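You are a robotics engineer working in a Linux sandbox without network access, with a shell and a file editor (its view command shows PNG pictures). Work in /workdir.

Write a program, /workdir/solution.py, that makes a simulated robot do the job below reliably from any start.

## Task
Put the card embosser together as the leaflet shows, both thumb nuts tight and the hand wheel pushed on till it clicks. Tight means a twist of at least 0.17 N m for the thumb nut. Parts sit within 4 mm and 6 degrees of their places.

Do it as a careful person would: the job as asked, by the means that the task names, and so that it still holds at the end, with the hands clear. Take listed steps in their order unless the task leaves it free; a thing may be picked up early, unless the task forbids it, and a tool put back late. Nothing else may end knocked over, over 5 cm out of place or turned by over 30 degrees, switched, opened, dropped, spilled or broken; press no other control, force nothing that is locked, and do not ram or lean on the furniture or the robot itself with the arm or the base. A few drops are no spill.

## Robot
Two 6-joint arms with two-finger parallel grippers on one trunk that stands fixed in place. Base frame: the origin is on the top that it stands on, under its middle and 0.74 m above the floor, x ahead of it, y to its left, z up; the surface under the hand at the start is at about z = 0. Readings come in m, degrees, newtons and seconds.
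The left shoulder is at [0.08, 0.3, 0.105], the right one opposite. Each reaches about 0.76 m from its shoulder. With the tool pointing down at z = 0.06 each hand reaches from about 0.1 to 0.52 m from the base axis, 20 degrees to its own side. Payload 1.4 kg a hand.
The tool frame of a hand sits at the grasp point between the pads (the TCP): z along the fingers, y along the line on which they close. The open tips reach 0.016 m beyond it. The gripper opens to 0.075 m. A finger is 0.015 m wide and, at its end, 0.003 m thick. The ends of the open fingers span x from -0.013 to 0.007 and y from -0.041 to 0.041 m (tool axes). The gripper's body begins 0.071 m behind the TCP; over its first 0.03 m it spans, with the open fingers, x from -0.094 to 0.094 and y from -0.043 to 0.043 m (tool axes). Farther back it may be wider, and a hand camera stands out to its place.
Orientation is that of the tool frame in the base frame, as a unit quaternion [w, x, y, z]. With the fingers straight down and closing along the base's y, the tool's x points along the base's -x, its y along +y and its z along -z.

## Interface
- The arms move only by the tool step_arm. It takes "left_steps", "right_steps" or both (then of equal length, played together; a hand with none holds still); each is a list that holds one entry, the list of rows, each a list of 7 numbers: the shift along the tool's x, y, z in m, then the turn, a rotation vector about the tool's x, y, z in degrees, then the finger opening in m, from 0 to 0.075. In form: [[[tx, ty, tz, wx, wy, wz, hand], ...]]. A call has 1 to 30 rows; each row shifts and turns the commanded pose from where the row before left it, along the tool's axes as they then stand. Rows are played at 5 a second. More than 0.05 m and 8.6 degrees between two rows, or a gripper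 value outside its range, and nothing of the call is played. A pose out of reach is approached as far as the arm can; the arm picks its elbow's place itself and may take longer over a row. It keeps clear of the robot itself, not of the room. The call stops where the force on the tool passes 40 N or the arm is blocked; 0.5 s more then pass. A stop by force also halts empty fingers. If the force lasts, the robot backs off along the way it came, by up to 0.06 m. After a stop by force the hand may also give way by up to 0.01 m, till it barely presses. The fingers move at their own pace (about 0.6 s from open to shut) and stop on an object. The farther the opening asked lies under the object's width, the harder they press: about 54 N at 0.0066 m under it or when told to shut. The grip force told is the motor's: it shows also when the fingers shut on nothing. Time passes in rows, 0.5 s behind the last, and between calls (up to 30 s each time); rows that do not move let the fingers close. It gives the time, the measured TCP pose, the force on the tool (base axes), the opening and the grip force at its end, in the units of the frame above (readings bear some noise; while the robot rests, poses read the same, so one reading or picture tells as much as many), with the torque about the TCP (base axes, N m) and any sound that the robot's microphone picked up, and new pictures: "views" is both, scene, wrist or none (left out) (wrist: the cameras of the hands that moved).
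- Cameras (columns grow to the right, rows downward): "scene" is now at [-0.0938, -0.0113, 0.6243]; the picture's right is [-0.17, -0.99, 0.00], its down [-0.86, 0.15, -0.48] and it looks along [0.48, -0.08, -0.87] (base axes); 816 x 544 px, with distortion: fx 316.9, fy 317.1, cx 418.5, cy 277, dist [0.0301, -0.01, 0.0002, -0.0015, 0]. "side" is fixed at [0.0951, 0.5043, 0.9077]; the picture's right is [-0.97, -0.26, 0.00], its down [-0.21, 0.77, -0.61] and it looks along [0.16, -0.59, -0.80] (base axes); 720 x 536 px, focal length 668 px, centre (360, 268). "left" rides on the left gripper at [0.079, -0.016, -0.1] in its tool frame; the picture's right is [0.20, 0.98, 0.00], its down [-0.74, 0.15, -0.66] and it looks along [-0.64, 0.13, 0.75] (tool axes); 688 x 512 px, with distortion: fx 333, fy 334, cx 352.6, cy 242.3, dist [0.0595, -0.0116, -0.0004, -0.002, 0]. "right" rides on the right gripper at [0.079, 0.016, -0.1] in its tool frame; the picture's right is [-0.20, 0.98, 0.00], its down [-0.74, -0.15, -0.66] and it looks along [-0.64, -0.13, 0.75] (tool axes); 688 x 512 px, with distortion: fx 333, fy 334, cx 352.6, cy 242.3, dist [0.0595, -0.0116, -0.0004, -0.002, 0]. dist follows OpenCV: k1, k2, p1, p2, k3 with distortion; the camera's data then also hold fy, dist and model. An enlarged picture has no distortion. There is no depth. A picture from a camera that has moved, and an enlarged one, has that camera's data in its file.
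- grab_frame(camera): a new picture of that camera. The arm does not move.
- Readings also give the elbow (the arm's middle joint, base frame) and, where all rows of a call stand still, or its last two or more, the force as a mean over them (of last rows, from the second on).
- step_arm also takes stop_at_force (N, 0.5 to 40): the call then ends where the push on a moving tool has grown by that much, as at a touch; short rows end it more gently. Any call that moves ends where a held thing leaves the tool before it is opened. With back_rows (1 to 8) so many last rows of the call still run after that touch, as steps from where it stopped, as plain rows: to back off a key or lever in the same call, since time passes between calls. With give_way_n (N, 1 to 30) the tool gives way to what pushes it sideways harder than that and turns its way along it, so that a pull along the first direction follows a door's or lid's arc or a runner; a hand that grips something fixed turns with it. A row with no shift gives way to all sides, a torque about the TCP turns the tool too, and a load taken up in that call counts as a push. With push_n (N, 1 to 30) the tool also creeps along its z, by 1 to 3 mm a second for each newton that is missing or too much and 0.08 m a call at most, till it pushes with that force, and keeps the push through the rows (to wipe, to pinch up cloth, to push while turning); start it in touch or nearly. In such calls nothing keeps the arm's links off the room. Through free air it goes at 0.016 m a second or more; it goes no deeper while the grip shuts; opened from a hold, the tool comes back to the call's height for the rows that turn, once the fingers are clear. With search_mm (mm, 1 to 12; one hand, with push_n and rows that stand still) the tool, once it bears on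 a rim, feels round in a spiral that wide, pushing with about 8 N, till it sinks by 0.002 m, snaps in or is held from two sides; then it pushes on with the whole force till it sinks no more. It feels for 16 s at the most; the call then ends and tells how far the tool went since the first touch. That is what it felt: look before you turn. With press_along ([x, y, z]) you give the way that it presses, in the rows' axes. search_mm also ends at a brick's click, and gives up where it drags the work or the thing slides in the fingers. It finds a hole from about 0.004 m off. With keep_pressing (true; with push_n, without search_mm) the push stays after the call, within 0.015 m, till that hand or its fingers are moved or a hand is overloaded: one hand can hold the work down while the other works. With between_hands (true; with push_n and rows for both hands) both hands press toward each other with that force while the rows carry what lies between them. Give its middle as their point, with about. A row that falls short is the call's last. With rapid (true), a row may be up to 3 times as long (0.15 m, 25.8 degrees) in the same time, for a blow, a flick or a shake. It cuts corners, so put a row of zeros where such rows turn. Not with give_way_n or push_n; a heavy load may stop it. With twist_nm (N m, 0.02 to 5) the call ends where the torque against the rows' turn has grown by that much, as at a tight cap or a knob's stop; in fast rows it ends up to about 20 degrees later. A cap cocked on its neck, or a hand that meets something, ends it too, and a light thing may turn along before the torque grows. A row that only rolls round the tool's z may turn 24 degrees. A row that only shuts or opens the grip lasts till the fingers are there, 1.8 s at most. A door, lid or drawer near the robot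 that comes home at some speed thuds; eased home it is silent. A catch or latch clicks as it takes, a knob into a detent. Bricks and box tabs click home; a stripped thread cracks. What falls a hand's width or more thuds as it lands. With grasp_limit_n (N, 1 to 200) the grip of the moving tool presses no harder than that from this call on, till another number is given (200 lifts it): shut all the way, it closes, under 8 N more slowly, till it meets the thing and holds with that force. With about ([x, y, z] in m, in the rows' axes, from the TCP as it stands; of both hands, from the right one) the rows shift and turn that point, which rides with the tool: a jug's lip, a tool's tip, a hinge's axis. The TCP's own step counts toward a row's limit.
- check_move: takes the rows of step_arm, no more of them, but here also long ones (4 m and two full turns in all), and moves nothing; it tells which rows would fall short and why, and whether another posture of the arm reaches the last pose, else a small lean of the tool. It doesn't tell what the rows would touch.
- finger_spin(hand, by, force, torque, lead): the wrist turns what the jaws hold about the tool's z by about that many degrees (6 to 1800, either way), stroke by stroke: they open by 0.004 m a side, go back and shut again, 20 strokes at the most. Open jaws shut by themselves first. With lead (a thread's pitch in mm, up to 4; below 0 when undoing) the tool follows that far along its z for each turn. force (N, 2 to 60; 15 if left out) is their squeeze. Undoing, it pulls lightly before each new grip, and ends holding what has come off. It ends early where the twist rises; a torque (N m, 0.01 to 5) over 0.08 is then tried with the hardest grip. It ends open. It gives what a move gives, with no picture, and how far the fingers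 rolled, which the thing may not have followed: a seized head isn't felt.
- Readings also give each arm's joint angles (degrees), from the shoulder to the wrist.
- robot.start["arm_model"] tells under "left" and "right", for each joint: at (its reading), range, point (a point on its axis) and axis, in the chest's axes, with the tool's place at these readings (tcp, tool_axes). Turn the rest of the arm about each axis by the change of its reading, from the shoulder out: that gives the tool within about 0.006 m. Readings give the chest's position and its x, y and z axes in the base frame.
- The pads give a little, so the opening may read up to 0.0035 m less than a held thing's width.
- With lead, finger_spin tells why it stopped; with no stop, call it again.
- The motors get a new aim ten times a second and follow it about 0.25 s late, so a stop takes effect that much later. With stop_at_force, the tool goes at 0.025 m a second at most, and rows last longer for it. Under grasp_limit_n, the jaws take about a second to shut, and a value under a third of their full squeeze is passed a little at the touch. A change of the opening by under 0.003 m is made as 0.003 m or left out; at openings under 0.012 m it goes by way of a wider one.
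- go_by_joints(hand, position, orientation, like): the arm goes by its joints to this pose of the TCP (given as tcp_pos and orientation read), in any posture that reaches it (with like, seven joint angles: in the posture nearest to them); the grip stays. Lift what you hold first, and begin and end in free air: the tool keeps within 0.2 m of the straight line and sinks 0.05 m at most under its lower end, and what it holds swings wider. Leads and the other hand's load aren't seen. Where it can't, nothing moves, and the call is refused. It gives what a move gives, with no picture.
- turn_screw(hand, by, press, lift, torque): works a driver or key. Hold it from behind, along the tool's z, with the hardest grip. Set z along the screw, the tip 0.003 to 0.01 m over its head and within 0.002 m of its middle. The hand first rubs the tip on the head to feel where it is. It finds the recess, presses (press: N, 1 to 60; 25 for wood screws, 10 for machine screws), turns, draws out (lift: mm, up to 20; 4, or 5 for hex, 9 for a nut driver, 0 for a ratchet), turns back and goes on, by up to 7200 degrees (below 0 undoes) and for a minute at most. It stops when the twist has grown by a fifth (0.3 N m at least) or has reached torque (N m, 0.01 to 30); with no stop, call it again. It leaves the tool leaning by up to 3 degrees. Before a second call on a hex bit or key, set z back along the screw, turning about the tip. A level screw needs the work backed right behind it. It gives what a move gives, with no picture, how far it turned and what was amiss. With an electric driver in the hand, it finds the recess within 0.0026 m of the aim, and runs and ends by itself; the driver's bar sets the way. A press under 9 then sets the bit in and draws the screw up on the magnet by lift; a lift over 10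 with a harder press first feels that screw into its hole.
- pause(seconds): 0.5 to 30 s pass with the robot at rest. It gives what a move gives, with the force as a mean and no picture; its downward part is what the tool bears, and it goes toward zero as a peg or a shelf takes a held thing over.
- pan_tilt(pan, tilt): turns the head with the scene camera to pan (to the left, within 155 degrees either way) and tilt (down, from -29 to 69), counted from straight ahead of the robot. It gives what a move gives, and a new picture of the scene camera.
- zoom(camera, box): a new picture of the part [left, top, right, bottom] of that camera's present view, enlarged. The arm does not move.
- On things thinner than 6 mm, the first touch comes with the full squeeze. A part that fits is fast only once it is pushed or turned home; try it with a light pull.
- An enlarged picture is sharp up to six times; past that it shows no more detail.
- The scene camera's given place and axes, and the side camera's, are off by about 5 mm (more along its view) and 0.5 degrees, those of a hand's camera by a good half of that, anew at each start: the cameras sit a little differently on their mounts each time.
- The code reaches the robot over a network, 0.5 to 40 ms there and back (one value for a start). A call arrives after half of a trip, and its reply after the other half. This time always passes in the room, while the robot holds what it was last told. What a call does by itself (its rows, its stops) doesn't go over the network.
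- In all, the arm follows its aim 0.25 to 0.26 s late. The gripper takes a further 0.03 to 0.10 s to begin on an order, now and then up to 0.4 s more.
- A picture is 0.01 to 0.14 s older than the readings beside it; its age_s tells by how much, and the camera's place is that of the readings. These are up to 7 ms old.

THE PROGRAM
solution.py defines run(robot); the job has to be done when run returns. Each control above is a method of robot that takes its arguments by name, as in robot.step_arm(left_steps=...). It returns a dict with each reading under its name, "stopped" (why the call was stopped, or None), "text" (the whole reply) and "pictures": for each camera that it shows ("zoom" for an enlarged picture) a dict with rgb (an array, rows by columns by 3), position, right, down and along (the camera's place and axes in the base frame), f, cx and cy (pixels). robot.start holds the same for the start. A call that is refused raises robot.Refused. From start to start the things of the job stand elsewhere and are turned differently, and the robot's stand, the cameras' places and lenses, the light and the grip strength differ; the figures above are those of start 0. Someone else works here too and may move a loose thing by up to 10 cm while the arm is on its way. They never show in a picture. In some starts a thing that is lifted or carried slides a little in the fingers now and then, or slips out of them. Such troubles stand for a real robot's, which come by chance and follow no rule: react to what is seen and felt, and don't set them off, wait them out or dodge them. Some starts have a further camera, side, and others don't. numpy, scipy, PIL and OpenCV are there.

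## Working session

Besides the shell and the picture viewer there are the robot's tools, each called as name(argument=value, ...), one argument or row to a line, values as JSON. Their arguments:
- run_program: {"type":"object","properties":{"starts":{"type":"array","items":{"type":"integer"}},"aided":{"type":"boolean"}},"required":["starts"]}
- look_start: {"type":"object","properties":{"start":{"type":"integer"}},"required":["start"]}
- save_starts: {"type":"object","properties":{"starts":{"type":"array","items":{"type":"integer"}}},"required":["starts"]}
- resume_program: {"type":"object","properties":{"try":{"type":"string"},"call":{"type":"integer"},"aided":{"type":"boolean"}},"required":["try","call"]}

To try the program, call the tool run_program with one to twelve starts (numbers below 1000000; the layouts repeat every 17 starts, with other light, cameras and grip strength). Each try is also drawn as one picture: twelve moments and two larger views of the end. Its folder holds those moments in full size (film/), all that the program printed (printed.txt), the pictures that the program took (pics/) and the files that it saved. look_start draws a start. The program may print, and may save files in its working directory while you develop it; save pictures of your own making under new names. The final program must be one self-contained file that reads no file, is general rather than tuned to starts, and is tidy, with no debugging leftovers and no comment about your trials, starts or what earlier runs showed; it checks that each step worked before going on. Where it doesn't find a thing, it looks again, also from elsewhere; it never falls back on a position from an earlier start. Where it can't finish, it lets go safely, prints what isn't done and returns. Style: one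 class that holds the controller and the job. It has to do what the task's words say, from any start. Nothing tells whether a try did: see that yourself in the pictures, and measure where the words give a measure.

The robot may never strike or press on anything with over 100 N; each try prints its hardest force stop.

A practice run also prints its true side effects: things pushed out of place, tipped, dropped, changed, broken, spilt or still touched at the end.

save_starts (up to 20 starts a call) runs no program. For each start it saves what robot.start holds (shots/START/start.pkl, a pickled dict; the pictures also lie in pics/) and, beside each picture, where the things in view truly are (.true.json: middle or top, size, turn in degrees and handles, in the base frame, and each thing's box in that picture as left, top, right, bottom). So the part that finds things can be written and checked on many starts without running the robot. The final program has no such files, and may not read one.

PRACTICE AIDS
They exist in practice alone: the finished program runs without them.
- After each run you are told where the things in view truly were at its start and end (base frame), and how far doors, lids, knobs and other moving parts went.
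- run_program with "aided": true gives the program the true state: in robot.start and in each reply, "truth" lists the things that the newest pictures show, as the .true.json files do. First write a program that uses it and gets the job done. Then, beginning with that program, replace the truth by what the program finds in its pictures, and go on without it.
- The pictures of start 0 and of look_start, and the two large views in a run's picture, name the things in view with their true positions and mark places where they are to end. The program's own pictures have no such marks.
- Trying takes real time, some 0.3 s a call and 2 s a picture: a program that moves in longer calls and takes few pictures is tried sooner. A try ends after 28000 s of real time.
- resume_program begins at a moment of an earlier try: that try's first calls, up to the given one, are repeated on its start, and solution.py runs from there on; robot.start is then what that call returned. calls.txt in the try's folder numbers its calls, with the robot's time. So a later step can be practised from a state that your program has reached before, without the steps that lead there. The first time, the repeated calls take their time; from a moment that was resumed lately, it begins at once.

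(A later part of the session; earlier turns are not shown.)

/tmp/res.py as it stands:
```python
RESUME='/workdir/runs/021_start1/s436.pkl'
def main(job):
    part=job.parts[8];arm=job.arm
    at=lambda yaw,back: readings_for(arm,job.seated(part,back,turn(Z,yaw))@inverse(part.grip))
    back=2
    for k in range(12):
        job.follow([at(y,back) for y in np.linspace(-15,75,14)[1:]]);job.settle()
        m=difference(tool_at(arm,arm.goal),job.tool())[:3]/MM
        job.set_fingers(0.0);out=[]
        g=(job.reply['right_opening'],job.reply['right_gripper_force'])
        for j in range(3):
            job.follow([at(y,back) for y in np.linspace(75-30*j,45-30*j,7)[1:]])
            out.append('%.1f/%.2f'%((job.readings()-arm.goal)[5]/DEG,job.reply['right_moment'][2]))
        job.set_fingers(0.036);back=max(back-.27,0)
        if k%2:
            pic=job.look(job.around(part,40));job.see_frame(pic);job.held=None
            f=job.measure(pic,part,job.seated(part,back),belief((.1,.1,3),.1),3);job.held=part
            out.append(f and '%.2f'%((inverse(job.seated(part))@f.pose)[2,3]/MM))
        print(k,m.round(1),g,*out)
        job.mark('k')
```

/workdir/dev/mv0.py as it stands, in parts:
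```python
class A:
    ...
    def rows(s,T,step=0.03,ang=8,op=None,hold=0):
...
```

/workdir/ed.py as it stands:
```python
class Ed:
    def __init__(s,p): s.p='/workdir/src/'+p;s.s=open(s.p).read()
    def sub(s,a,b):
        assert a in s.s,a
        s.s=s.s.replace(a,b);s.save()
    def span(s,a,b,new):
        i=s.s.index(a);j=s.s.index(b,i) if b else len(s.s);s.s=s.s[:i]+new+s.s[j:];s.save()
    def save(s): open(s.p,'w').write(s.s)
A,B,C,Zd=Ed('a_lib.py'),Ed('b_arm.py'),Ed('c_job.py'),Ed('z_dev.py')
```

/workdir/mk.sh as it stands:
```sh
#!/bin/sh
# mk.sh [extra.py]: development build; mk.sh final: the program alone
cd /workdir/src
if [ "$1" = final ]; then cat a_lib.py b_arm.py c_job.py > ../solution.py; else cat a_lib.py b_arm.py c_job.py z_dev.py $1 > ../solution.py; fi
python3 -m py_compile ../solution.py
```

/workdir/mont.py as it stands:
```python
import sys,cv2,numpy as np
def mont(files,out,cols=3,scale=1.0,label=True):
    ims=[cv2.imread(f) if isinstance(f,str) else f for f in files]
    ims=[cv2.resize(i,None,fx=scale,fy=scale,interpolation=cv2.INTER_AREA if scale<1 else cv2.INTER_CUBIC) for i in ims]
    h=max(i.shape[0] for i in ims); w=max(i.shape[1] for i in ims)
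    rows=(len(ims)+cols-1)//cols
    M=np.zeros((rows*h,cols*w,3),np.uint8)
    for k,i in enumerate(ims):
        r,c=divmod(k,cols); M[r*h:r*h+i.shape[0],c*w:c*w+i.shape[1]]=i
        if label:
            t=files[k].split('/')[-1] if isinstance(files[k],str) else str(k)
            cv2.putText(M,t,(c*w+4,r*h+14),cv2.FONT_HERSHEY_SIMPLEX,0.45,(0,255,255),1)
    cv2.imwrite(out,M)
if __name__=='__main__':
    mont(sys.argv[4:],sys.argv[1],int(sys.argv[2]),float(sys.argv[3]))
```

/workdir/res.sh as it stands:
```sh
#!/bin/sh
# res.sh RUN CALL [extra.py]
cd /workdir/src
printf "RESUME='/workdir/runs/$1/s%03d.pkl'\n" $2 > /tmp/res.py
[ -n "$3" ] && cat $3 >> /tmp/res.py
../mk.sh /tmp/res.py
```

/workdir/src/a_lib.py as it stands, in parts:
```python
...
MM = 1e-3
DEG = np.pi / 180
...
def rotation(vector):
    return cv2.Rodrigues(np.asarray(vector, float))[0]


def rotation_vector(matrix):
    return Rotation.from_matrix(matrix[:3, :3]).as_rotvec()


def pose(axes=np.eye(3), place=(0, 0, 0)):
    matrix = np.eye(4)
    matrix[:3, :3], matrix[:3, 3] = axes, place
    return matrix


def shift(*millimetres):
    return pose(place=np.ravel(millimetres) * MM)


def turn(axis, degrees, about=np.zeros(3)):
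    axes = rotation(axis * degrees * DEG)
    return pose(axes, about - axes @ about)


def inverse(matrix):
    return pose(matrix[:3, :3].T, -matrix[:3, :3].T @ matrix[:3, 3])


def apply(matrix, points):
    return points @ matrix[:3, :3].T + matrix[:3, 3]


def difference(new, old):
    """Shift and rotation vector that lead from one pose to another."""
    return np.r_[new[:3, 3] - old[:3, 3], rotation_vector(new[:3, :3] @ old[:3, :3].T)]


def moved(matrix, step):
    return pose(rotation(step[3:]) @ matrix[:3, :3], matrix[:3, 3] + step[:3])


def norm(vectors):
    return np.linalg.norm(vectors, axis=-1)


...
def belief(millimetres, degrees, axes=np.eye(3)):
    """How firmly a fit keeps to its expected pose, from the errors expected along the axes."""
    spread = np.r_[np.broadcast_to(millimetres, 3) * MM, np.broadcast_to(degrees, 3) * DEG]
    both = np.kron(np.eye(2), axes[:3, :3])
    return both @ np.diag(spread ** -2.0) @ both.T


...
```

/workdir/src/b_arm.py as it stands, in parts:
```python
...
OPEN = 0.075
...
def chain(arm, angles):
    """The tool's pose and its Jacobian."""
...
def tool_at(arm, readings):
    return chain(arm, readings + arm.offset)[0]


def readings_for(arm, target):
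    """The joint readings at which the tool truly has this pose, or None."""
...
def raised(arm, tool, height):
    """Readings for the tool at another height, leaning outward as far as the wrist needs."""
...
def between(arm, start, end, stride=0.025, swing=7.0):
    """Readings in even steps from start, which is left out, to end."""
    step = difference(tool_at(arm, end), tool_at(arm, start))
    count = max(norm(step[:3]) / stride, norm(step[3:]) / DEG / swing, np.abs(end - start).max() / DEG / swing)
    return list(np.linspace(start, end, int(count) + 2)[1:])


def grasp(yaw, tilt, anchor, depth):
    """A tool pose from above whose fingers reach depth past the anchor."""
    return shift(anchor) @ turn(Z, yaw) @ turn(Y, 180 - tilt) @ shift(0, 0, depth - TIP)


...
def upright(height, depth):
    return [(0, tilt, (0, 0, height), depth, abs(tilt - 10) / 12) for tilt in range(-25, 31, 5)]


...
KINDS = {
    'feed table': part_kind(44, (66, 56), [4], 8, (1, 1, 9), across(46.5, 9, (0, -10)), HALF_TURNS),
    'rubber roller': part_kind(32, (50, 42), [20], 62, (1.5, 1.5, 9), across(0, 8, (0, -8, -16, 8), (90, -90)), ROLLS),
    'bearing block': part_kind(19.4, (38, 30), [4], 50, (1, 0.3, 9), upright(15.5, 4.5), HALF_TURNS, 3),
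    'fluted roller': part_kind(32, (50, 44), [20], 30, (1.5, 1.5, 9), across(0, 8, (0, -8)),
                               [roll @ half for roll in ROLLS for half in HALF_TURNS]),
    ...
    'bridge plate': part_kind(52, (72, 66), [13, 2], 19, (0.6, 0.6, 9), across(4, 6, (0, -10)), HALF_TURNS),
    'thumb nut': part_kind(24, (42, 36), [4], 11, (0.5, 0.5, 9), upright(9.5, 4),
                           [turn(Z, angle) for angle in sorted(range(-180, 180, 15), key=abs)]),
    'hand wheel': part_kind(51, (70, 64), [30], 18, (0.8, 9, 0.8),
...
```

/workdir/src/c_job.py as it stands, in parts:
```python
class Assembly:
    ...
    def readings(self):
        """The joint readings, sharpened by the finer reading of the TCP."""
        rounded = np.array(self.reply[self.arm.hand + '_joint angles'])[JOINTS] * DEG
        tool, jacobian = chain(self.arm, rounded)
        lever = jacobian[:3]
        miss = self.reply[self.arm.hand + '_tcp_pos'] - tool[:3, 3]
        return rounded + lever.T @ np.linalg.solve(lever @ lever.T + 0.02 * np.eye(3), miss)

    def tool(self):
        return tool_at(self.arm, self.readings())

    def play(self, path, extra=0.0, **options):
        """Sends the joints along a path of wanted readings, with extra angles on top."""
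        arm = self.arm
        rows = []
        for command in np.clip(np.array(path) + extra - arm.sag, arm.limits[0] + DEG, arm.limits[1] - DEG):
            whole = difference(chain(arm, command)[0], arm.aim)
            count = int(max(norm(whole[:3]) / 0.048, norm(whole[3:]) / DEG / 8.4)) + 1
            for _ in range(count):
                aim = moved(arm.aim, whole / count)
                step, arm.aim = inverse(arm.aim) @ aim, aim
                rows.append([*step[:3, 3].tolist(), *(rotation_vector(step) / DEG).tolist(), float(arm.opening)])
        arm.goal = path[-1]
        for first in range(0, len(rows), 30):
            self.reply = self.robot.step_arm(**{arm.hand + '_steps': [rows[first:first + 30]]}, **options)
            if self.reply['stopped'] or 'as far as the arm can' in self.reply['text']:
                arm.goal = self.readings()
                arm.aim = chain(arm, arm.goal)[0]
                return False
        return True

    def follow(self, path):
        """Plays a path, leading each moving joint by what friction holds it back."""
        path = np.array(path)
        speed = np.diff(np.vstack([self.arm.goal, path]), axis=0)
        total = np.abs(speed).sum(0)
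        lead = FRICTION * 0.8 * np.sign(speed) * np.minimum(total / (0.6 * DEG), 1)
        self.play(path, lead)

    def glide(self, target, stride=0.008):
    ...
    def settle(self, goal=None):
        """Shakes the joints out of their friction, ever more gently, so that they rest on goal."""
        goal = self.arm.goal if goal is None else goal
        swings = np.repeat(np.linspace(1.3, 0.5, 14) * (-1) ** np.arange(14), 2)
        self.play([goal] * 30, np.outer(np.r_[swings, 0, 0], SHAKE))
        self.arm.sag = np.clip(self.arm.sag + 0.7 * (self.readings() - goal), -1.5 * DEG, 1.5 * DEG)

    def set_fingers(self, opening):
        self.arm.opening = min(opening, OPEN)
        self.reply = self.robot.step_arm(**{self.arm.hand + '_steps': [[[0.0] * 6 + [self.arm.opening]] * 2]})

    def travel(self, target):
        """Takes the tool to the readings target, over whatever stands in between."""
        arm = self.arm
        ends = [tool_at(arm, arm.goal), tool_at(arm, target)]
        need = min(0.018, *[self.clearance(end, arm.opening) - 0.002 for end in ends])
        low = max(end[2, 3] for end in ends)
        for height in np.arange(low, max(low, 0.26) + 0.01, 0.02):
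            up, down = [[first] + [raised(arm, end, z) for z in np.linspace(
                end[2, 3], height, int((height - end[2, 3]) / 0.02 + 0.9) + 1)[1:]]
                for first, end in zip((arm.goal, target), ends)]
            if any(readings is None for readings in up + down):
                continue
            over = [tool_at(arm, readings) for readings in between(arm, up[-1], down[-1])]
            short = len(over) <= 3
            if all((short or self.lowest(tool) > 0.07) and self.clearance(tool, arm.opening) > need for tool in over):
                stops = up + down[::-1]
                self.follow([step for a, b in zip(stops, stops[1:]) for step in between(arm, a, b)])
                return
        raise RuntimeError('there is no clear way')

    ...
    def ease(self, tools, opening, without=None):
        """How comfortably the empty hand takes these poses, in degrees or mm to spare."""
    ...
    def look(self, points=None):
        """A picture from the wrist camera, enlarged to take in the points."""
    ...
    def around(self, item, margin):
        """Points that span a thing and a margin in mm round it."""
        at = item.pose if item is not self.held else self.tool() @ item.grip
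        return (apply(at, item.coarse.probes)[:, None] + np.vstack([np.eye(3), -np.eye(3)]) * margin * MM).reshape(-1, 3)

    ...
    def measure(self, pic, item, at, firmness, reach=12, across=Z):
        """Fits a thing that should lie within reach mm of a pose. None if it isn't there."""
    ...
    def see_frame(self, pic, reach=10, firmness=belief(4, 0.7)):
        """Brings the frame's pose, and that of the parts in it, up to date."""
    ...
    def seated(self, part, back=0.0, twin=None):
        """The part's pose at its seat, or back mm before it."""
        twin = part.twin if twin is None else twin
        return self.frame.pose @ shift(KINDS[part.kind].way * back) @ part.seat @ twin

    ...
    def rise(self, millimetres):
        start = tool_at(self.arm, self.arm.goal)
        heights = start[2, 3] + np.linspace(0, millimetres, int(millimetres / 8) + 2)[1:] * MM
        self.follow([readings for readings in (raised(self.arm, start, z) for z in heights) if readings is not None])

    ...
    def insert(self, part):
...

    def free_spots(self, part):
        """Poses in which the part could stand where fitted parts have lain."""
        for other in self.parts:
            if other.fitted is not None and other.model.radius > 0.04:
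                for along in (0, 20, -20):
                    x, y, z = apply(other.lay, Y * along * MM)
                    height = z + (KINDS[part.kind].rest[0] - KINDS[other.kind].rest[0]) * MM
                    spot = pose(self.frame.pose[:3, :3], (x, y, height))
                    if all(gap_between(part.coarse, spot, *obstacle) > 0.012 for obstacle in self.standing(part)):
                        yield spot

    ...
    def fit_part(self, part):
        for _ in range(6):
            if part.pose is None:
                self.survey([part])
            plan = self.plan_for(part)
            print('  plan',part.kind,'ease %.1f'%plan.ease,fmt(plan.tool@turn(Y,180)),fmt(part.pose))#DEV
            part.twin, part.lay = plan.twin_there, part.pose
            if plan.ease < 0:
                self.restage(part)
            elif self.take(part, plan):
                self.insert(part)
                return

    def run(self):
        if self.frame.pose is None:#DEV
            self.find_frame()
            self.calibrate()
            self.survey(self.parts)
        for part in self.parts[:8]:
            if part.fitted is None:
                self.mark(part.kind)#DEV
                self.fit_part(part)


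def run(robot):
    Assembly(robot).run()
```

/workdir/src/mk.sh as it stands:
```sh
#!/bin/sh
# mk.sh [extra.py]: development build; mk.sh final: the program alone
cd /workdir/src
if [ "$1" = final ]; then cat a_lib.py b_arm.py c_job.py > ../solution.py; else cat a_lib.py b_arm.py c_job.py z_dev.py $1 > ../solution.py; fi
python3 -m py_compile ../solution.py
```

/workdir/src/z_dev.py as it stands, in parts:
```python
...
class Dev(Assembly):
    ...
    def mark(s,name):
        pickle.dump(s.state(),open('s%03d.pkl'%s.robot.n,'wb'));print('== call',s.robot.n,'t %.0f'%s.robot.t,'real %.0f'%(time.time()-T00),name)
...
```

resume_program(
  try="021_start1",
  call=436,
)

```text
start 1: the program ran to its end; ended at 1133 s after 90 calls; force stops 0; side effects: none; picture: runs/022_start1/film.png
truly, at the start (base frame, m): rubber roller middle [0.406, -0.261, 0.022], turned -179.0 degrees; fluted roller middle [0.469, -0.27, 0.022], turned -179.0 degrees; bearing block middle [0.281, -0.28, 0.016], turned -89.0 degrees; pressure block middle [0.234, -0.281, 0.015], turned -89.0 degrees; bearing block middle [0.281, -0.325, 0.016], turned -89.0 degrees; pressure block middle [0.234, -0.326, 0.015], turned -89.0 degrees; bridge plate middle [0.338, -0.227, 0.018], turned -89.0 degrees; feed table middle [0.247, -0.199, 0.03], turned -89.0 degrees; thumb nut middle [0.284, -0.371, 0.013], turned -89.0 degrees; thumb nut middle [0.234, -0.372, 0.013], turned -89.0 degrees; hand wheel middle [0.34, -0.355, 0.032], turned 1.0 degrees; parts board middle [0.356, -0.267, 0.007], turned -89.0 degrees; tie ribbon middle [0.364, 0.105, 0.001]; leaflet middle [0.634, -0.27, 0.133], turned -90.0 degrees; leaflet middle [0.634, 0.16, 0.133], turned -90.0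 degrees; leaflet middle [0.634, 0.59, 0.133], turned -90.0 degrees
truly, at the end (base frame, m): rubber roller middle [0.38, -0.056, 0.046], turned 180.0 degrees; fluted roller middle [0.38, -0.064, 0.078], turned 180.0 degrees; bearing block middle [0.38, -0.005, 0.062], turned -90.0 degrees; bearing block middle [0.38, -0.125, 0.062], turned -90.0 degrees; pressure block middle [0.38, -0.005, 0.093], turned -89.0 degrees; bridge plate middle [0.38, -0.065, 0.106], turned -89.0 degrees; feed table middle [0.326, -0.065, 0.038], turned -90.0 degrees; thumb nut middle [0.363, -0.125, 0.117], turned 95.0 degrees; thumb nut middle [0.234, -0.372, 0.013], turned -89.0 degrees; hand wheel middle [0.34, -0.355, 0.032], turned 1.0 degrees; parts board middle [0.356, -0.267, 0.007], turned -89.0 degrees; tie ribbon middle [0.364, 0.105, 0.001]; leaflet middle [0.634, 0.16, 0.133], turned -90.0 degrees; leaflet middle [0.634, -0.27, 0.133], turned -90.0 degrees; leaflet middle [0.634, 0.59, 0.133], turned -90.0 degrees
0 [-1.3 -4.1 -9.4] (0.0242, 12.4) -1.6/0.05 -1.8/0.04 -1.7/0.01
== call 443 t 926 real 7 k
1 [ -4.1  -3.4 -11. ] (0.0, 38.7) -1.4/0.03 -1.4/0.03 -0.8/0.07 2.00
== call 451 t 946 real 13 k
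2 [-3.9 -2.9 -8.9] (0.0242, 12.4) -1.6/0.07 -1.8/0.05 -1.5/0.02
== call 458 t 963 real 20 k
3 [-4.8 -2.  -9.7] (0.0234, 9.5) -1.5/0.06 -1.7/0.04 -1.8/0.06 1.63
== call 466 t 982 real 28 k
4 [-4.6 -2.3 -9.3] (0.0242, 11.5) -1.2/0.07 -1.5/0.04 -0.3/0.05
== call 473 t 1001 real 35 k
5 [-6.1 -2.8 -8.6] (0.0242, 11.5) -1.6/0.08 -1.5/0.05 -1.8/0.08 1.27
== call 481 t 1019 real 43 k
6 [ -5.5  -1.9 -10.4] (0.0234, 10.0) -1.2/0.06 -1.5/0.07 -1.7/0.07
== call 488 t 1038 real 50 k
7 [ -5.8  -3.2 -10.6] (0.0242, 10.8) -1.4/0.04 -1.1/0.04 -1.8/0.03 0.66
== call 496 t 1056 real 59 k
8 [ -6.2  -3.3 -11.4] (0.0, 39.1) -1.5/0.02 -1.6/0.04 -1.3/0.01
== call 503 t 1076 real 68 k
9 [-6.2 -3.9 -9.3] (0.0242, 12.3) -1.5/0.05 -1.7/0.07 -1.8/0.08 0.27
== call 511 t 1095 real 77 k
10 [-7.1 -4.1 -9.7] (0.0231, 13.5) -0.6/0.07 -1.7/0.05 -0.7/0.04
== call 518 t 1114 real 87 k
11 [ -8.   -4.6 -11.1] (0.0008, 0.0) -1.7/0.05 -1.6/0.02 -1.5/0.04 1.03
== call 526 t 1133 real 94 k
== call 526 t 1133 real 94 end
```

```bash
cd /workdir && cat > dev/x2.py <<'EOF'
def main(job):
    part=job.parts[8];arm=job.arm
    at=lambda yaw,back: readings_for(arm,job.seated(part,back,turn(Z,yaw))@inverse(part.grip))
    def chk(tag):
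        s=arm.sag.copy();job.settle();arm.sag=s
        print(tag,(difference(job.tool(),tool_at(arm,arm.goal))/np.repeat([MM,DEG],3)).round(1))
    def strokes(back,n,fingers,parts=3):
        for k in range(n):
            if fingers: job.set_fingers(0.0)
            for j in range(parts): job.follow([at(y,back) for y in np.linspace(75-90/parts*j,75-90/parts*(j+1),18//parts+1)[1:]])
            if fingers: job.set_fingers(0.036)
            job.follow([at(y,back) for y in np.linspace(-15,75,14)[1:]])
    job.reply=job.robot.step_arm(right_steps=[[[0]*6+[0.036]]*2],grasp_limit_n=15);arm.opening=0.036
    job.follow([at(y,30) for y in np.linspace(-15,75,14)[1:]])
    chk('start');chk('again')
    strokes(30,4,False);chk('no fingers')
    strokes(30,4,False,1);chk('no fingers, one call')
    strokes(30,4,True);chk('fingers')
    job.follow([at(75,b) for b in (20,10,5)]);chk('down')
    strokes(5,4,True);chk('nut')
EOF
./res.sh 020_start1 344 /workdir/dev/x2.py
```

```text
(no output)
```

resume_program(
  try="020_start1",
  call=344,
)

```text
start 1: the program ran to its end; ended at 957 s after 82 calls; force stops 0; side effects: none; picture: runs/023_start1/film.png
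truly, at the start (base frame, m): rubber roller middle [0.406, -0.261, 0.022], turned -179.0 degrees; fluted roller middle [0.469, -0.27, 0.022], turned -179.0 degrees; bearing block middle [0.281, -0.28, 0.016], turned -89.0 degrees; pressure block middle [0.234, -0.281, 0.015], turned -89.0 degrees; bearing block middle [0.281, -0.325, 0.016], turned -89.0 degrees; pressure block middle [0.234, -0.326, 0.015], turned -89.0 degrees; bridge plate middle [0.338, -0.227, 0.018], turned -89.0 degrees; feed table middle [0.247, -0.199, 0.03], turned -89.0 degrees; thumb nut middle [0.284, -0.371, 0.013], turned -89.0 degrees; thumb nut middle [0.234, -0.372, 0.013], turned -89.0 degrees; hand wheel middle [0.34, -0.355, 0.032], turned 1.0 degrees; parts board middle [0.356, -0.267, 0.007], turned -89.0 degrees; tie ribbon middle [0.364, 0.105, 0.001]; leaflet middle [0.634, -0.27, 0.133], turned -90.0 degrees; leaflet middle [0.634, 0.16, 0.133], turned -90.0 degrees; leaflet middle [0.634, 0.59, 0.133], turned -90.0 degrees
truly, at the end (base frame, m): rubber roller middle [0.38, -0.056, 0.046], turned 180.0 degrees; fluted roller middle [0.38, -0.064, 0.078], turned 180.0 degrees; bearing block middle [0.38, -0.005, 0.062], turned -90.0 degrees; pressure block middle [0.38, -0.125, 0.093], turned -90.0 degrees; bearing block middle [0.38, -0.125, 0.062], turned -90.0 degrees; pressure block middle [0.38, -0.005, 0.093], turned -89.0 degrees; bridge plate middle [0.38, -0.065, 0.106], turned -89.0 degrees; feed table middle [0.326, -0.065, 0.038], turned -90.0 degrees; thumb nut middle [0.363, -0.125, 0.122], turned -86.0 degrees; thumb nut middle [0.234, -0.372, 0.013], turned -89.0 degrees; hand wheel middle [0.34, -0.355, 0.032], turned 1.0 degrees; parts board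 middle [0.356, -0.267, 0.007], turned -89.0 degrees; tie ribbon middle [0.364, 0.105, 0.001]; leaflet middle [0.634, 0.16, 0.133], turned -90.0 degrees; leaflet middle [0.634, -0.27, 0.133], turned -90.0 degrees; leaflet middle [0.634, 0.59, 0.133], turned -90.0 degrees
start [ 0.1 -0.3  3.   0.3 -0.1 -0.2]
again [-0.9 -0.   2.4  0.1 -0.  -0. ]
no fingers [ 0.5  1.7  1.7 -0.3  0.  -0. ]
no fingers, one call [ 1.5  2.8  5.5 -0.3 -0.   0.1]
fingers [ 1.   4.7  5.2 -0.7  0.3  0.1]
down [ 0.9  3.6  4.1 -0.8  0.3  0.1]
nut [ 3.1  5.1  6.6 -0.9  0.1  0. ]
== call 426 t 957 real 62 end
```

```bash
cd /workdir && cat > dev/x2.py <<'EOF'
def main(job):
    part=job.parts[8];arm=job.arm
    at=lambda yaw,back: readings_for(arm,job.seated(part,back,turn(Z,yaw))@inverse(part.grip))
    def chk(tag):
        s=arm.sag.copy();job.settle();arm.sag=s
        print(tag,(difference(job.tool(),tool_at(arm,arm.goal))/np.repeat([MM,DEG],3)).round(1),((job.readings()-arm.goal)/DEG).round(1))
    job.set_fingers(0.036)
    job.follow([at(y,35) for y in np.linspace(-15,30,8)[1:]])
    chk('start');chk('again')
    def raw(row,n):
        for k in range(n): job.reply=job.robot.step_arm(right_steps=[[row+[0.036]]*30])
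    raw([0,0.00004,0,0,0,0.04],8);chk('tiny rows: y 9.6mm, 9.6 deg');raw([0,-0.00004,0,0,0,-0.04],8);chk('back')
    for k in range(10): job.settle(); job.arm.sag=job.arm.sag
    chk('settles')
    for k in range(20): job.reply=job.robot.step_arm(right_steps=[[[0,0,0,0,0,s*6,0.036] for s in [1]*7+[-1]*7]])
    chk('pure roll')
    for k in range(20): job.reply=job.robot.step_arm(right_steps=[[[0,s*.004,0,0,0,0,0.036] for s in [1]*7+[-1]*7]])
    chk('pure shift')
    for k in range(20):
        job.reply=job.robot.step_arm(right_steps=[[[0,.004,0,0,0,0,0.036]]*3]);job.reply=job.robot.step_arm(right_steps=[[[0,-.004,0,0,0,0,0.036]]*3])
    chk('two calls')
EOF
./res.sh 020_start1 344 /workdir/dev/x2.py
```

```text
(no output)
```

resume_program(
  try="020_start1",
  call=344,
)

```text
start 1: the program ran to its end; ended at 1146 s after 116 calls; force stops 0; side effects: none; picture: runs/024_start1/film.png
truly, at the start (base frame, m): rubber roller middle [0.406, -0.261, 0.022], turned -179.0 degrees; fluted roller middle [0.469, -0.27, 0.022], turned -179.0 degrees; bearing block middle [0.281, -0.28, 0.016], turned -89.0 degrees; pressure block middle [0.234, -0.281, 0.015], turned -89.0 degrees; bearing block middle [0.281, -0.325, 0.016], turned -89.0 degrees; pressure block middle [0.234, -0.326, 0.015], turned -89.0 degrees; bridge plate middle [0.338, -0.227, 0.018], turned -89.0 degrees; feed table middle [0.247, -0.199, 0.03], turned -89.0 degrees; thumb nut middle [0.284, -0.371, 0.013], turned -89.0 degrees; thumb nut middle [0.234, -0.372, 0.013], turned -89.0 degrees; hand wheel middle [0.34, -0.355, 0.032], turned 1.0 degrees; parts board middle [0.356, -0.267, 0.007], turned -89.0 degrees; tie ribbon middle [0.364, 0.105, 0.001];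 leaflet middle [0.634, -0.27, 0.133], turned -90.0 degrees; leaflet middle [0.634, 0.16, 0.133], turned -90.0 degrees; leaflet middle [0.634, 0.59, 0.133], turned -90.0 degrees
truly, at the end (base frame, m): rubber roller middle [0.38, -0.056, 0.046], turned 180.0 degrees; fluted roller middle [0.38, -0.064, 0.078], turned 180.0 degrees; bearing block middle [0.38, -0.005, 0.062], turned -90.0 degrees; bearing block middle [0.38, -0.125, 0.062], turned -90.0 degrees; pressure block middle [0.38, -0.005, 0.093], turned -89.0 degrees; bridge plate middle [0.38, -0.065, 0.106], turned -89.0 degrees; feed table middle [0.326, -0.065, 0.038], turned -90.0 degrees; thumb nut middle [0.363, -0.125, 0.123], turned -101.0 degrees; thumb nut middle [0.234, -0.372, 0.013], turned -89.0 degrees; hand wheel middle [0.34, -0.355, 0.032], turned 1.0 degrees; parts board middle [0.356, -0.267, 0.007], turned -89.0 degrees; tie ribbon middle [0.364, 0.105, 0.001]; leaflet middle [0.634, 0.16, 0.133], turned -90.0 degrees; leaflet middle [0.634, -0.27, 0.133], turned -90.0 degrees; leaflet middle [0.634, 0.59, 0.133], turned -90.0 degrees
start [ 0.5 -0.2  1.1  0.2 -0.1 -0.1] [-0.1 -0.1 -0.2  0.  -0.1  0. ]
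again [-0.3  0.1  1.8  0.2 -0.1 -0. ] [-0.  -0.1 -0.3  0.2 -0.1  0. ]
tiny rows: y 9.6mm, 9.6 deg [-0.3  0.8  1.8  2.1  1.  -9.2] [-1.1 -0.2 -0.2  0.1 -0.3  8.4]
back [-1.   0.2  2.4  0.2 -0.  -0.1] [ 0.  -0.2 -0.3  0.4 -0.1  0.1]
settles [-0.5 -0.2  1.4  0.1 -0.1 -0. ] [-0.  -0.2 -0.1  0.1 -0.   0. ]
pure roll [ 0.9  0.2  1.1  0.3 -0.1 -0.1] [-0.1 -0.  -0.2 -0.  -0.1  0. ]
pure shift [ 0.5  0.6  2.2  0.2 -0.3 -0. ] [ 0.  -0.  -0.4  0.2 -0.   0. ]
two calls [ 0.7  0.7 -0.6  0.   0.  -0.1] [ 0.   0.2 -0.1 -0.1 -0.   0.1]
== call 460 t 1146 real 100 end
```

```bash
cd /workdir && python3 - <<'EOF'
from ed import *
C.span("            whole = difference(chain(arm, command)[0], arm.aim)","        arm.goal = path[-1]",'''            aim = chain(arm, command)[0]
            whole = difference(aim, arm.aim)
            for left in range(int(max(norm(whole[:3]) / 0.048, norm(whole[3:]) / DEG / 8.4)) + 1, 0, -1):
                step = inverse(arm.aim) @ moved(arm.aim, difference(aim, arm.aim) / left)
                row = np.r_[step[:3, 3].round(4), (rotation_vector(step) / DEG).round(2)]
                arm.aim = arm.aim @ pose(rotation(row[3:] * DEG), row[:3])
                rows.append([*row.tolist(), float(arm.opening)])
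''')
EOF
cat > dev/x2.py <<'EOF'
def main(job):
    part=job.parts[8];arm=job.arm
    at=lambda yaw,back: readings_for(arm,job.seated(part,back,turn(Z,yaw))@inverse(part.grip))
    def chk(tag):
        s=arm.sag.copy();job.settle();arm.sag=s
        print(tag,(difference(job.tool(),tool_at(arm,arm.goal))/np.repeat([MM,DEG],3)).round(1))
    def strokes(back,n,fingers,parts=3):
        for k in range(n):
            if fingers: job.set_fingers(0.0)
            for j in range(parts): job.follow([at(y,back) for y in np.linspace(75-90/parts*j,75-90/parts*(j+1),18//parts+1)[1:]])
            if fingers: job.set_fingers(0.036)
            job.follow([at(y,back) for y in np.linspace(-15,75,14)[1:]])
    job.reply=job.robot.step_arm(right_steps=[[[0]*6+[0.036]]*2],grasp_limit_n=15);arm.opening=0.036
    job.follow([at(y,30) for y in np.linspace(-15,75,14)[1:]])
    chk('start');chk('again')
    strokes(30,12,False,1);chk('no fingers, one call')
    strokes(30,6,False);chk('no fingers')
    job.follow([at(75,b) for b in (20,10,5)]);chk('down')
    strokes(4.5,8,True,1);chk('nut')
EOF
./res.sh 020_start1 344 /workdir/dev/x2.py
```

```text
(no output)
```

resume_program(
  try="020_start1",
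  call=344,
)

```text
start 1: the program ran to its end; ended at 1012 s after 89 calls; force stops 0; side effects: none; picture: runs/025_start1/film.png
truly, at the start (base frame, m): rubber roller middle [0.406, -0.261, 0.022], turned -179.0 degrees; fluted roller middle [0.469, -0.27, 0.022], turned -179.0 degrees; bearing block middle [0.281, -0.28, 0.016], turned -89.0 degrees; pressure block middle [0.234, -0.281, 0.015], turned -89.0 degrees; bearing block middle [0.281, -0.325, 0.016], turned -89.0 degrees; pressure block middle [0.234, -0.326, 0.015], turned -89.0 degrees; bridge plate middle [0.338, -0.227, 0.018], turned -89.0 degrees; feed table middle [0.247, -0.199, 0.03], turned -89.0 degrees; thumb nut middle [0.284, -0.371, 0.013], turned -89.0 degrees; thumb nut middle [0.234, -0.372, 0.013], turned -89.0 degrees; hand wheel middle [0.34, -0.355, 0.032], turned 1.0 degrees; parts board middle [0.356, -0.267, 0.007], turned -89.0 degrees; tie ribbon middle [0.364, 0.105, 0.001]; leaflet middle [0.634, -0.27, 0.133], turned -90.0 degrees; leaflet middle [0.634, 0.16, 0.133], turned -90.0 degrees; leaflet middle [0.634, 0.59, 0.133], turned -90.0 degrees
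truly, at the end (base frame, m): rubber roller middle [0.38, -0.056, 0.046], turned 180.0 degrees; fluted roller middle [0.38, -0.064, 0.078], turned 180.0 degrees; bearing block middle [0.38, -0.005, 0.062], turned -90.0 degrees; pressure block middle [0.38, -0.125, 0.093], turned -90.0 degrees; bearing block middle [0.38, -0.125, 0.062], turned -90.0 degrees; pressure block middle [0.38, -0.005, 0.093], turned -89.0 degrees; bridge plate middle [0.38, -0.065, 0.106], turned -89.0 degrees; feed table middle [0.326, -0.065, 0.038], turned -90.0 degrees; thumb nut middle [0.363, -0.125, 0.121], turned -87.0 degrees; thumb nut middle [0.234, -0.372, 0.013], turned -89.0 degrees; hand wheel middle [0.34, -0.355, 0.032], turned 1.0 degrees; parts board middle [0.356, -0.267, 0.007], turned -89.0 degrees; tie ribbon middle [0.364, 0.105, 0.001]; leaflet middle [0.634, 0.16, 0.133], turned -90.0 degrees; leaflet middle [0.634, -0.27, 0.133], turned -90.0 degrees; leaflet middle [0.634, 0.59, 0.133], turned -90.0 degrees
start [ 0.5  0.7  3.2  0.4 -0.3 -0. ]
again [-0.1 -0.3  2.9  0.2 -0.2 -0.1]
no fingers, one call [-0.8  0.2  2.4  0.2 -0.1  0.1]
no fingers [ 0.9  0.8  2.6  0.3 -0.4  0.1]
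down [-0.1  0.2  0.2  0.1 -0.1 -0.1]
nut [ 0.5 -0.1  2.8  0.3 -0.3 -0.2]
== call 433 t 1012 real 78 end
```

```bash
cd /workdir && cat > dev/x2.py <<'EOF'
def main(job):
    part=job.parts[8];arm=job.arm
    at=lambda yaw,back: readings_for(arm,job.seated(part,back,turn(Z,yaw))@inverse(part.grip))
    back=3.7
    for k in range(20):
        job.settle(at(75,back))
        m=difference(tool_at(arm,arm.goal),job.tool())[:3]/MM
        job.set_fingers(0.0);out=[]
        g=(job.reply['right_opening'],job.reply['right_gripper_force'])
        n=1 if k<11 else 6
        for j in range(n):
            job.follow([at(y,back) for y in np.linspace(75-90/n*j,75-90/n*(j+1),18//n+1)[1:]])
            out.append('%.1f/%.2f'%((job.readings()-arm.goal)[5]/DEG,job.reply['right_moment'][2]))
        job.set_fingers(0.036);back=max(back-.27,0)
        if k%2:
            pic=job.look(job.around(part,40));job.see_frame(pic);job.held=None
            f=job.measure(pic,part,job.seated(part,back),belief((.1,.1,3),.1),3);job.held=part
            out.append(f and '%.2f'%((inverse(job.seated(part))@f.pose)[2,3]/MM))
        job.follow([at(y,back) for y in np.linspace(-15,75,14)[1:]])
        print(k,m.round(1),g,*out)
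        if k>10: job.mark('k')
EOF
./res.sh 025_start1 433 /workdir/dev/x2.py
```

```text
(no output)
```

resume_program(
  try="025_start1",
  call=433,
)

```text
start 1: the program ran to its end; ended at 1377 s after 155 calls; force stops 0; side effects: none; picture: runs/026_start1/film.png
truly, at the start (base frame, m): rubber roller middle [0.406, -0.261, 0.022], turned -179.0 degrees; fluted roller middle [0.469, -0.27, 0.022], turned -179.0 degrees; bearing block middle [0.281, -0.28, 0.016], turned -89.0 degrees; pressure block middle [0.234, -0.281, 0.015], turned -89.0 degrees; bearing block middle [0.281, -0.325, 0.016], turned -89.0 degrees; pressure block middle [0.234, -0.326, 0.015], turned -89.0 degrees; bridge plate middle [0.338, -0.227, 0.018], turned -89.0 degrees; feed table middle [0.247, -0.199, 0.03], turned -89.0 degrees; thumb nut middle [0.284, -0.371, 0.013], turned -89.0 degrees; thumb nut middle [0.234, -0.372, 0.013], turned -89.0 degrees; hand wheel middle [0.34, -0.355, 0.032], turned 1.0 degrees; parts board middle [0.356, -0.267, 0.007], turned -89.0 degrees; tie ribbon middle [0.364, 0.105, 0.001]; leaflet middle [0.634, -0.27, 0.133], turned -90.0 degrees; leaflet middle [0.634, 0.16, 0.133], turned -90.0 degrees; leaflet middle [0.634, 0.59, 0.133], turned -90.0 degrees
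truly, at the end (base frame, m): rubber roller middle [0.38, -0.056, 0.046], turned 180.0 degrees; fluted roller middle [0.38, -0.064, 0.078], turned -180.0 degrees; bearing block middle [0.38, -0.005, 0.062], turned -90.0 degrees; pressure block middle [0.38, -0.125, 0.093], turned -90.0 degrees; bearing block middle [0.38, -0.125, 0.062], turned -90.0 degrees; pressure block middle [0.38, -0.005, 0.093], turned -90.0 degrees; bridge plate middle [0.38, -0.066, 0.106], turned -90.0 degrees; feed table middle [0.326, -0.065, 0.038], turned -90.0 degrees; thumb nut middle [0.363, -0.125, 0.117], turned -22.0 degrees; thumb nut middle [0.234, -0.372, 0.013], turned -89.0 degrees; hand wheel middle [0.34, -0.355, 0.032], turned 1.0 degrees; parts board middle [0.356, -0.267, 0.007], turned -89.0 degrees; tie ribbon middle [0.364, 0.105, 0.001]; leaflet middle [0.634, 0.16, 0.133], turned -90.0 degrees; leaflet middle [0.634, -0.27, 0.133], turned -90.0 degrees; leaflet middle [0.634, 0.59, 0.133], turned -90.0 degrees
0 [-0.3  0.4 -3.1] (0.0242, 12.9) -1.3/0.05
1 [-0.   0.2 -0.7] (0.0237, 10.2) -1.5/0.08 4.18
2 [0.3 0.2 1. ] (0.0244, 13.7) -1.5/0.05
3 [-0.7 -0.6  1. ] (0.0237, 10.0) -1.5/0.05 3.65
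4 [ 0.1 -0.2 -1.1] (0.0244, 13.4) -1.3/0.04
5 [0.2 0.3 2.1] (0.0237, 10.6) -1.4/0.06 2.30
6 [-0.2 -0.5 -1.9] (0.0242, 12.9) -1.6/0.05
7 [0.6 0.4 1. ] (0.0237, 10.8) -1.5/0.05 1.85
8 [ 0.1 -0.3 -0.7] (0.0242, 13.2) -1.5/0.06
9 [0.1 0.5 0. ] (0.0237, 12.6) -1.5/0.07 1.42
10 [-0.   0.5  0.8] (0.0242, 12.8) -1.4/0.04
11 [-0.4 -0.4  1.3] (0.0239, 12.2) -1.6/0.04 -1.2/0.07 -1.5/0.04 -1.4/0.07 -1.5/0.08 -1.3/0.08 0.96
== call 504 t 1219 real 71 k
12 [-0.1 -0.6 -0.6] (0.0242, 13.2) -1.4/0.06 -1.5/0.10 -1.6/0.05 -1.4/0.03 -1.6/0.03 -1.4/0.05
== call 514 t 1238 real 79 k
13 [-0.8 -0.3 -1.4] (0.0237, 11.9) -1.3/0.07 -1.5/0.09 -1.4/0.07 -1.4/0.07 -1.4/0.06 -1.6/0.08 0.37
== call 525 t 1258 real 87 k
14 [1.6 0.5 0.4] (0.0244, 12.9) -1.4/0.08 -1.3/0.06 -1.5/0.09 -1.5/0.06 -1.5/0.09 -1.4/0.08
== call 535 t 1278 real 96 k
15 [ 0.1 -0.  -0.4] (0.0239, 12.1) -1.7/0.14 -2.1/0.22 -1.6/0.09 -1.9/0.19 -2.1/0.15 -1.7/0.07 0.04
== call 546 t 1298 real 106 k
16 [-1.1 -0.4 -0.7] (0.0242, 13.2) -1.5/0.08 -2.0/0.17 -1.7/0.11 -1.2/0.09 -2.0/0.15 -1.7/0.05
== call 556 t 1318 real 114 k
17 [1.3 0.4 0.5] (0.0242, 13.8) -0.8/0.09 -2.0/0.19 -2.0/0.13 -1.4/0.01 -1.8/0.19 -1.6/0.07 0.06
== call 567 t 1338 real 124 k
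18 [-0.3  0.2 -0.1] (0.0242, 13.0) -1.6/0.12 -2.0/0.20 -1.5/0.12 -1.5/0.02 -2.0/0.14 -1.5/0.11
== call 577 t 1357 real 133 k
19 [ 0.8 -0.2  0.1] (0.0242, 13.0) -1.4/0.10 -1.6/0.19 -1.9/0.15 -1.4/0.02 -2.1/0.18 -1.7/0.07 0.80
== call 588 t 1377 real 142 k
== call 588 t 1377 real 142 end
```

```bash
cd /workdir && cat > dev/x2.py <<'EOF'
def main(job):
    part=job.parts[8];arm=job.arm
    at=lambda yaw,back: readings_for(arm,job.seated(part,back,turn(Z,yaw))@inverse(part.grip))
    back=0
    for lim in (25,35,200,200):
        job.settle(at(75,back))
        job.reply=job.robot.step_arm(right_steps=[[[0]*6+[0.0]]*2],grasp_limit_n=lim);arm.opening=0.0;out=[]
        g=(job.reply['right_opening'],job.reply['right_gripper_force'])
        for y in np.arange(72,25,-3):
            job.follow([at(y+1.5,back),at(y,back)])
            out.append('%.1f/%.2f'%((job.readings()-arm.goal)[5]/DEG,job.reply['right_moment'][2]))
        job.set_fingers(0.036)
        job.follow([at(y,back) for y in np.linspace(25,75,8)[1:]])
        job.look(job.around(part,10))
        print(lim,g,*out)
EOF
./res.sh 026_start1 588 /workdir/dev/x2.py
```

```text
(no output)
```

resume_program(
  try="026_start1",
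  call=588,
)

```text
start 1: the program ran to its end; ended at 1482 s after 84 calls; force stops 0; side effects: none; picture: runs/027_start1/film.png
truly, at the start (base frame, m): rubber roller middle [0.406, -0.261, 0.022], turned -179.0 degrees; fluted roller middle [0.469, -0.27, 0.022], turned -179.0 degrees; bearing block middle [0.281, -0.28, 0.016], turned -89.0 degrees; pressure block middle [0.234, -0.281, 0.015], turned -89.0 degrees; bearing block middle [0.281, -0.325, 0.016], turned -89.0 degrees; pressure block middle [0.234, -0.326, 0.015], turned -89.0 degrees; bridge plate middle [0.338, -0.227, 0.018], turned -89.0 degrees; feed table middle [0.247, -0.199, 0.03], turned -89.0 degrees; thumb nut middle [0.284, -0.371, 0.013], turned -89.0 degrees; thumb nut middle [0.234, -0.372, 0.013], turned -89.0 degrees; hand wheel middle [0.34, -0.355, 0.032], turned 1.0 degrees; parts board middle [0.356, -0.267, 0.007], turned -89.0 degrees; tie ribbon middle [0.364, 0.105, 0.001]; leaflet middle [0.634, -0.27, 0.133], turned -90.0 degrees; leaflet middle [0.634, 0.16, 0.133], turned -90.0 degrees; leaflet middle [0.634, 0.59, 0.133], turned -90.0 degrees
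truly, at the end (base frame, m): rubber roller middle [0.38, -0.056, 0.046], turned 180.0 degrees; fluted roller middle [0.38, -0.064, 0.078], turned -180.0 degrees; bearing block middle [0.38, -0.005, 0.062], turned -90.0 degrees; pressure block middle [0.38, -0.125, 0.093], turned -90.0 degrees; bearing block middle [0.38, -0.125, 0.062], turned -90.0 degrees; pressure block middle [0.38, -0.005, 0.093], turned -90.0 degrees; bridge plate middle [0.38, -0.066, 0.106], turned -90.0 degrees; feed table middle [0.326, -0.065, 0.038], turned -90.0 degrees; thumb nut middle [0.363, -0.125, 0.117], turned -41.0 degrees; thumb nut middle [0.234, -0.372, 0.013], turned -89.0 degrees; hand wheel middle [0.34, -0.355, 0.032], turned 1.0 degrees; parts board middle [0.356, -0.267, 0.007], turned -89.0 degrees; tie ribbon middle [0.364, 0.105, 0.001]; leaflet middle [0.634, 0.16, 0.133], turned -90.0 degrees; leaflet middle [0.634, -0.27, 0.133], turned -90.0 degrees; leaflet middle [0.634, 0.59, 0.133], turned -90.0 degrees
25 (0.0239, 23.3) -1.5/0.24 -1.5/0.19 -1.4/0.20 -1.2/0.19 -0.8/0.11 -0.9/0.07 -0.8/0.05 -0.7/0.07 -1.3/0.26 -1.8/0.29 -2.0/0.30 -2.1/0.33 -2.5/0.37 -2.6/0.37 -2.1/0.31 -1.7/0.29
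35 (0.0231, 33.3) -2.3/0.34 -2.8/0.45 -2.5/0.39 -2.7/0.38 -2.4/0.37 -1.9/0.26 -2.0/0.25 -1.9/0.22 -1.5/0.15 -1.2/0.11 -0.9/0.08 -0.7/0.08 -1.5/0.20 -2.1/0.27 -2.8/0.45 -3.1/0.44
200 (0.0231, 50.5) -1.1/0.11 -2.0/0.33 -2.9/0.51 -3.6/0.60 -3.6/0.63 -3.5/0.54 -3.3/0.50 -2.8/0.43 -2.5/0.38 -2.1/0.32 -1.8/0.21 -1.4/0.15 -1.0/0.11 -0.9/0.09 -1.5/0.25 -2.8/0.39
200 (0.0234, 49.9) -0.7/0.03 -0.8/0.10 -1.8/0.28 -2.7/0.47 -3.5/0.60 -4.1/0.68 -3.5/0.53 -3.0/0.42 -2.6/0.39 -2.4/0.31 -2.1/0.23 -1.4/0.17 -1.0/0.13 -0.2/0.06 -1.5/0.20 -2.2/0.29
== call 672 t 1482 real 53 end
```

```bash
cd /workdir && python3 - <<'EOF'
from ed import *
C.sub("""    def follow(self, path):""","""    def follow(self, path, **options):""")
C.sub("        self.play(path, lead)\n","        return self.play(path, lead, **options)\n")
C.span("    def set_fingers(","    def travel(",'''    def set_fingers(self, opening, limit=200):
        self.arm.opening = min(opening, OPEN)
        rows = [[0.0] * 6 + [self.arm.opening]] * 2
        self.reply = self.robot.step_arm(**{self.arm.hand + '_steps': [rows]}, grasp_limit_n=limit)

''')
C.sub("    def free_spots(self, part):",'''    def stroke_for(self, nut):
        """The tool's poses, from the seated nut, through the widest clockwise stroke."""
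        x, y, _ = apply(inverse(self.frame.pose), self.arm.points[0]) - nut.seat[:3, 3]
        outward = np.arctan2(-y, -x) / DEG
        for half in (60, 45, 30, 20):
            for tilt in (10, 15, 20, 25):
                tools = [self.frame.pose @ nut.seat @ grasp(outward + yaw, tilt, (0, 0, 9.5), 3.5)
                         for yaw in np.arange(half, -half - 1, -5)]
                if self.ease([shift(0, 0, 7) @ tool for tool in tools[::2]], KINDS[nut.kind].spread[1], nut) > 1:
                    print('  stroke',half,tilt)#DEV
                    return [inverse(self.frame.pose @ nut.seat) @ tool for tool in tools]
        raise RuntimeError("the thumb nut can't be turned")

    def height_of(self, nut, guess):
        """Measures how many mm the nut stands above its seat. None if it isn't on its stud."""
        pic = self.look(self.around(nut, 45))
        self.see_frame(pic)
        found = self.measure(pic, nut, self.seated(nut, guess), belief((0.3, 0.3, 3), 0.5), 3)
        return found and (inverse(self.seated(nut)) @ found.pose)[2, 3] / MM

    def tighten(self, nut, height):
        """Turns the nut down its stud, stroke by stroke, until it twice withstands the torque."""
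        spread, stroke, firm = KINDS[nut.kind].spread[1], self.stroke_for(nut), 0

        def path():
            return [readings_for(self.arm, self.seated(nut, height, np.eye(4)) @ tool) for tool in stroke]

        self.arm.opening = spread
        above = shift(0, 0, 25) @ tool_at(self.arm, path()[0])
        self.travel(raised(self.arm, above, above[2, 3]))
        self.see_frame(self.look())
        self.follow(between(self.arm, self.arm.goal, path()[0], 0.008))
        for count in range(70):
            self.settle(path()[0])
            if count % 4 == 0:
                seen = self.height_of(nut, height)
                print('  stroke',count,'height %.1f'%height,seen)#DEV
                height = height if seen is None else seen
            self.set_fingers(0.0, 32)
            start = self.tool()
            stopped = not self.follow(path()[1:], twist_nm=0.25)
            turned = -difference(self.tool(), start)[5] / DEG
            if stopped: print('  stopped after %.0f'%turned,self.reply['right_moment'])#DEV
            firm = firm + 1 if stopped else 0
            height = max(height - turned / 360, 0)
            self.set_fingers(spread)
            if firm == 2:
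                break
            self.follow(path()[:round(turned / 5)][::-2] + path()[:1])
        print('  final',self.height_of(nut,0))#DEV
        self.rise(30)

    def free_spots(self, part):''')
C.sub("""                self.insert(part)
""","""                self.insert(part)
                if part.kind == 'thumb nut':
                    self.tighten(part, 6)
""")
C.sub("self.parts[:8]:","self.parts[:10]:")
B.sub("upright(9.5, 4),\n                           [turn(Z, angle) for angle in sorted(range(-180, 180, 15), key=abs)]),","upright(9.5, 4),\n                           [turn(Z, angle) for angle in sorted(range(-180, 180, 15), key=abs)], 3),")
EOF
cat > dev/x2.py <<'EOF'
def main(job):
    part=job.parts[8];job.held=None;part.fitted=part.seat.copy();part.pose=job.seated(part);job.rise(30)
    for p in job.parts: p.gauged=None
    job.run()
EOF
./res.sh 027_start1 672 /workdir/dev/x2.py
```

```text
(no output)
```

resume_program(
  try="027_start1",
  call=672,
)

```text
start 1: the program ran to its end; ended at 1520 s after 16 calls; force stops 0; side effects: emboss nut is still touched; picture: runs/028_start1/film.png
truly, at the start (base frame, m): rubber roller middle [0.406, -0.261, 0.022], turned -179.0 degrees; fluted roller middle [0.469, -0.27, 0.022], turned -179.0 degrees; bearing block middle [0.281, -0.28, 0.016], turned -89.0 degrees; pressure block middle [0.234, -0.281, 0.015], turned -89.0 degrees; bearing block middle [0.281, -0.325, 0.016], turned -89.0 degrees; pressure block middle [0.234, -0.326, 0.015], turned -89.0 degrees; bridge plate middle [0.338, -0.227, 0.018], turned -89.0 degrees; feed table middle [0.247, -0.199, 0.03], turned -89.0 degrees; thumb nut middle [0.284, -0.371, 0.013], turned -89.0 degrees; thumb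 nut middle [0.234, -0.372, 0.013], turned -89.0 degrees; hand wheel middle [0.34, -0.355, 0.032], turned 1.0 degrees; parts board middle [0.356, -0.267, 0.007], turned -89.0 degrees; tie ribbon middle [0.364, 0.105, 0.001]; leaflet middle [0.634, -0.27, 0.133], turned -90.0 degrees; leaflet middle [0.634, 0.16, 0.133], turned -90.0 degrees; leaflet middle [0.634, 0.59, 0.133], turned -90.0 degrees
truly, at the end (base frame, m): rubber roller middle [0.38, -0.056, 0.046], turned 180.0 degrees; fluted roller middle [0.38, -0.064, 0.078], turned -180.0 degrees; bearing block middle [0.38, -0.005, 0.062], turned -90.0 degrees; bearing block middle [0.38, -0.125, 0.062], turned -90.0 degrees; pressure block middle [0.38, -0.005, 0.093], turned -90.0 degrees; bridge plate middle [0.38, -0.066, 0.106], turned -90.0 degrees; feed table middle [0.326, -0.065, 0.038], turned -90.0 degrees; thumb nut middle [0.363, -0.125, 0.117], turned -41.0 degrees; thumb nut middle [0.399, -0.006, 0.129], turned -59.0 degrees; tie ribbon middle [0.364, 0.105, 0.001]; leaflet middle [0.634, 0.16, 0.133], turned -90.0 degrees; parts board middle [0.356, -0.267, 0.007], turned -89.0 degrees; leaflet middle [0.634, -0.27, 0.133], turned -90.0 degrees; leaflet middle [0.634, 0.59, 0.133], turned -90.0 degrees
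== call 673 t 1484 real 1 thumb nut
  plan thumb nut ease 2.5 [-3.   0.  20.8] [  0. -15.   0.] [ 232.9 -371.1    6.1] [-0.7  0.1 -0.5]
  grasp miss [ 3.27  0.09 -2.78] [-0.47 -0.53 -4.  ]
  grasp miss [ 0.42 -0.75  0.5 ] [-0.23  0.26 -1.12]
  gripped 0.0231 49.9
   see 688 frame NONE
Traceback (most recent call last):
  File "solution.py", line 1285, in run
    try: main(job)
         ~~~~^^^^^
  File "solution.py", line 1299, in main
    job.run()
    ~~~~~~~^^
  File "solution.py", line 1217, in run
    self.fit_part(part)
    ~~~~~~~~~~~~~^^^^^^
  File "solution.py", line 1204, in fit_part
    self.insert(part)
    ~~~~~~~~~~~^^^^^^
  File "solution.py", line 1083, in insert
    if self.enter(part):
       ~~~~~~~~~~^^^^^^
  File "solution.py", line 1059, in enter
    height = self.line_up(part)
  File "solution.py", line 1031, in line_up
    self.see_both(part)
    ~~~~~~~~~~~~~^^^^^^
  File "solution.py", line 1012, in see_both
    raise RuntimeError("the frame isn't to be seen")
RuntimeError: the frame isn't to be seen

== call 688 t 1520 real 19 end
```

```bash
cd /workdir/runs/028_start1; ls o*; python3 ../../mont.py /workdir/v/a.jpg 2 1 o685.jpg o688.jpg
```

```text
o675.jpg
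o678.jpg
o680.jpg
o685.jpg
o688.jpg
```

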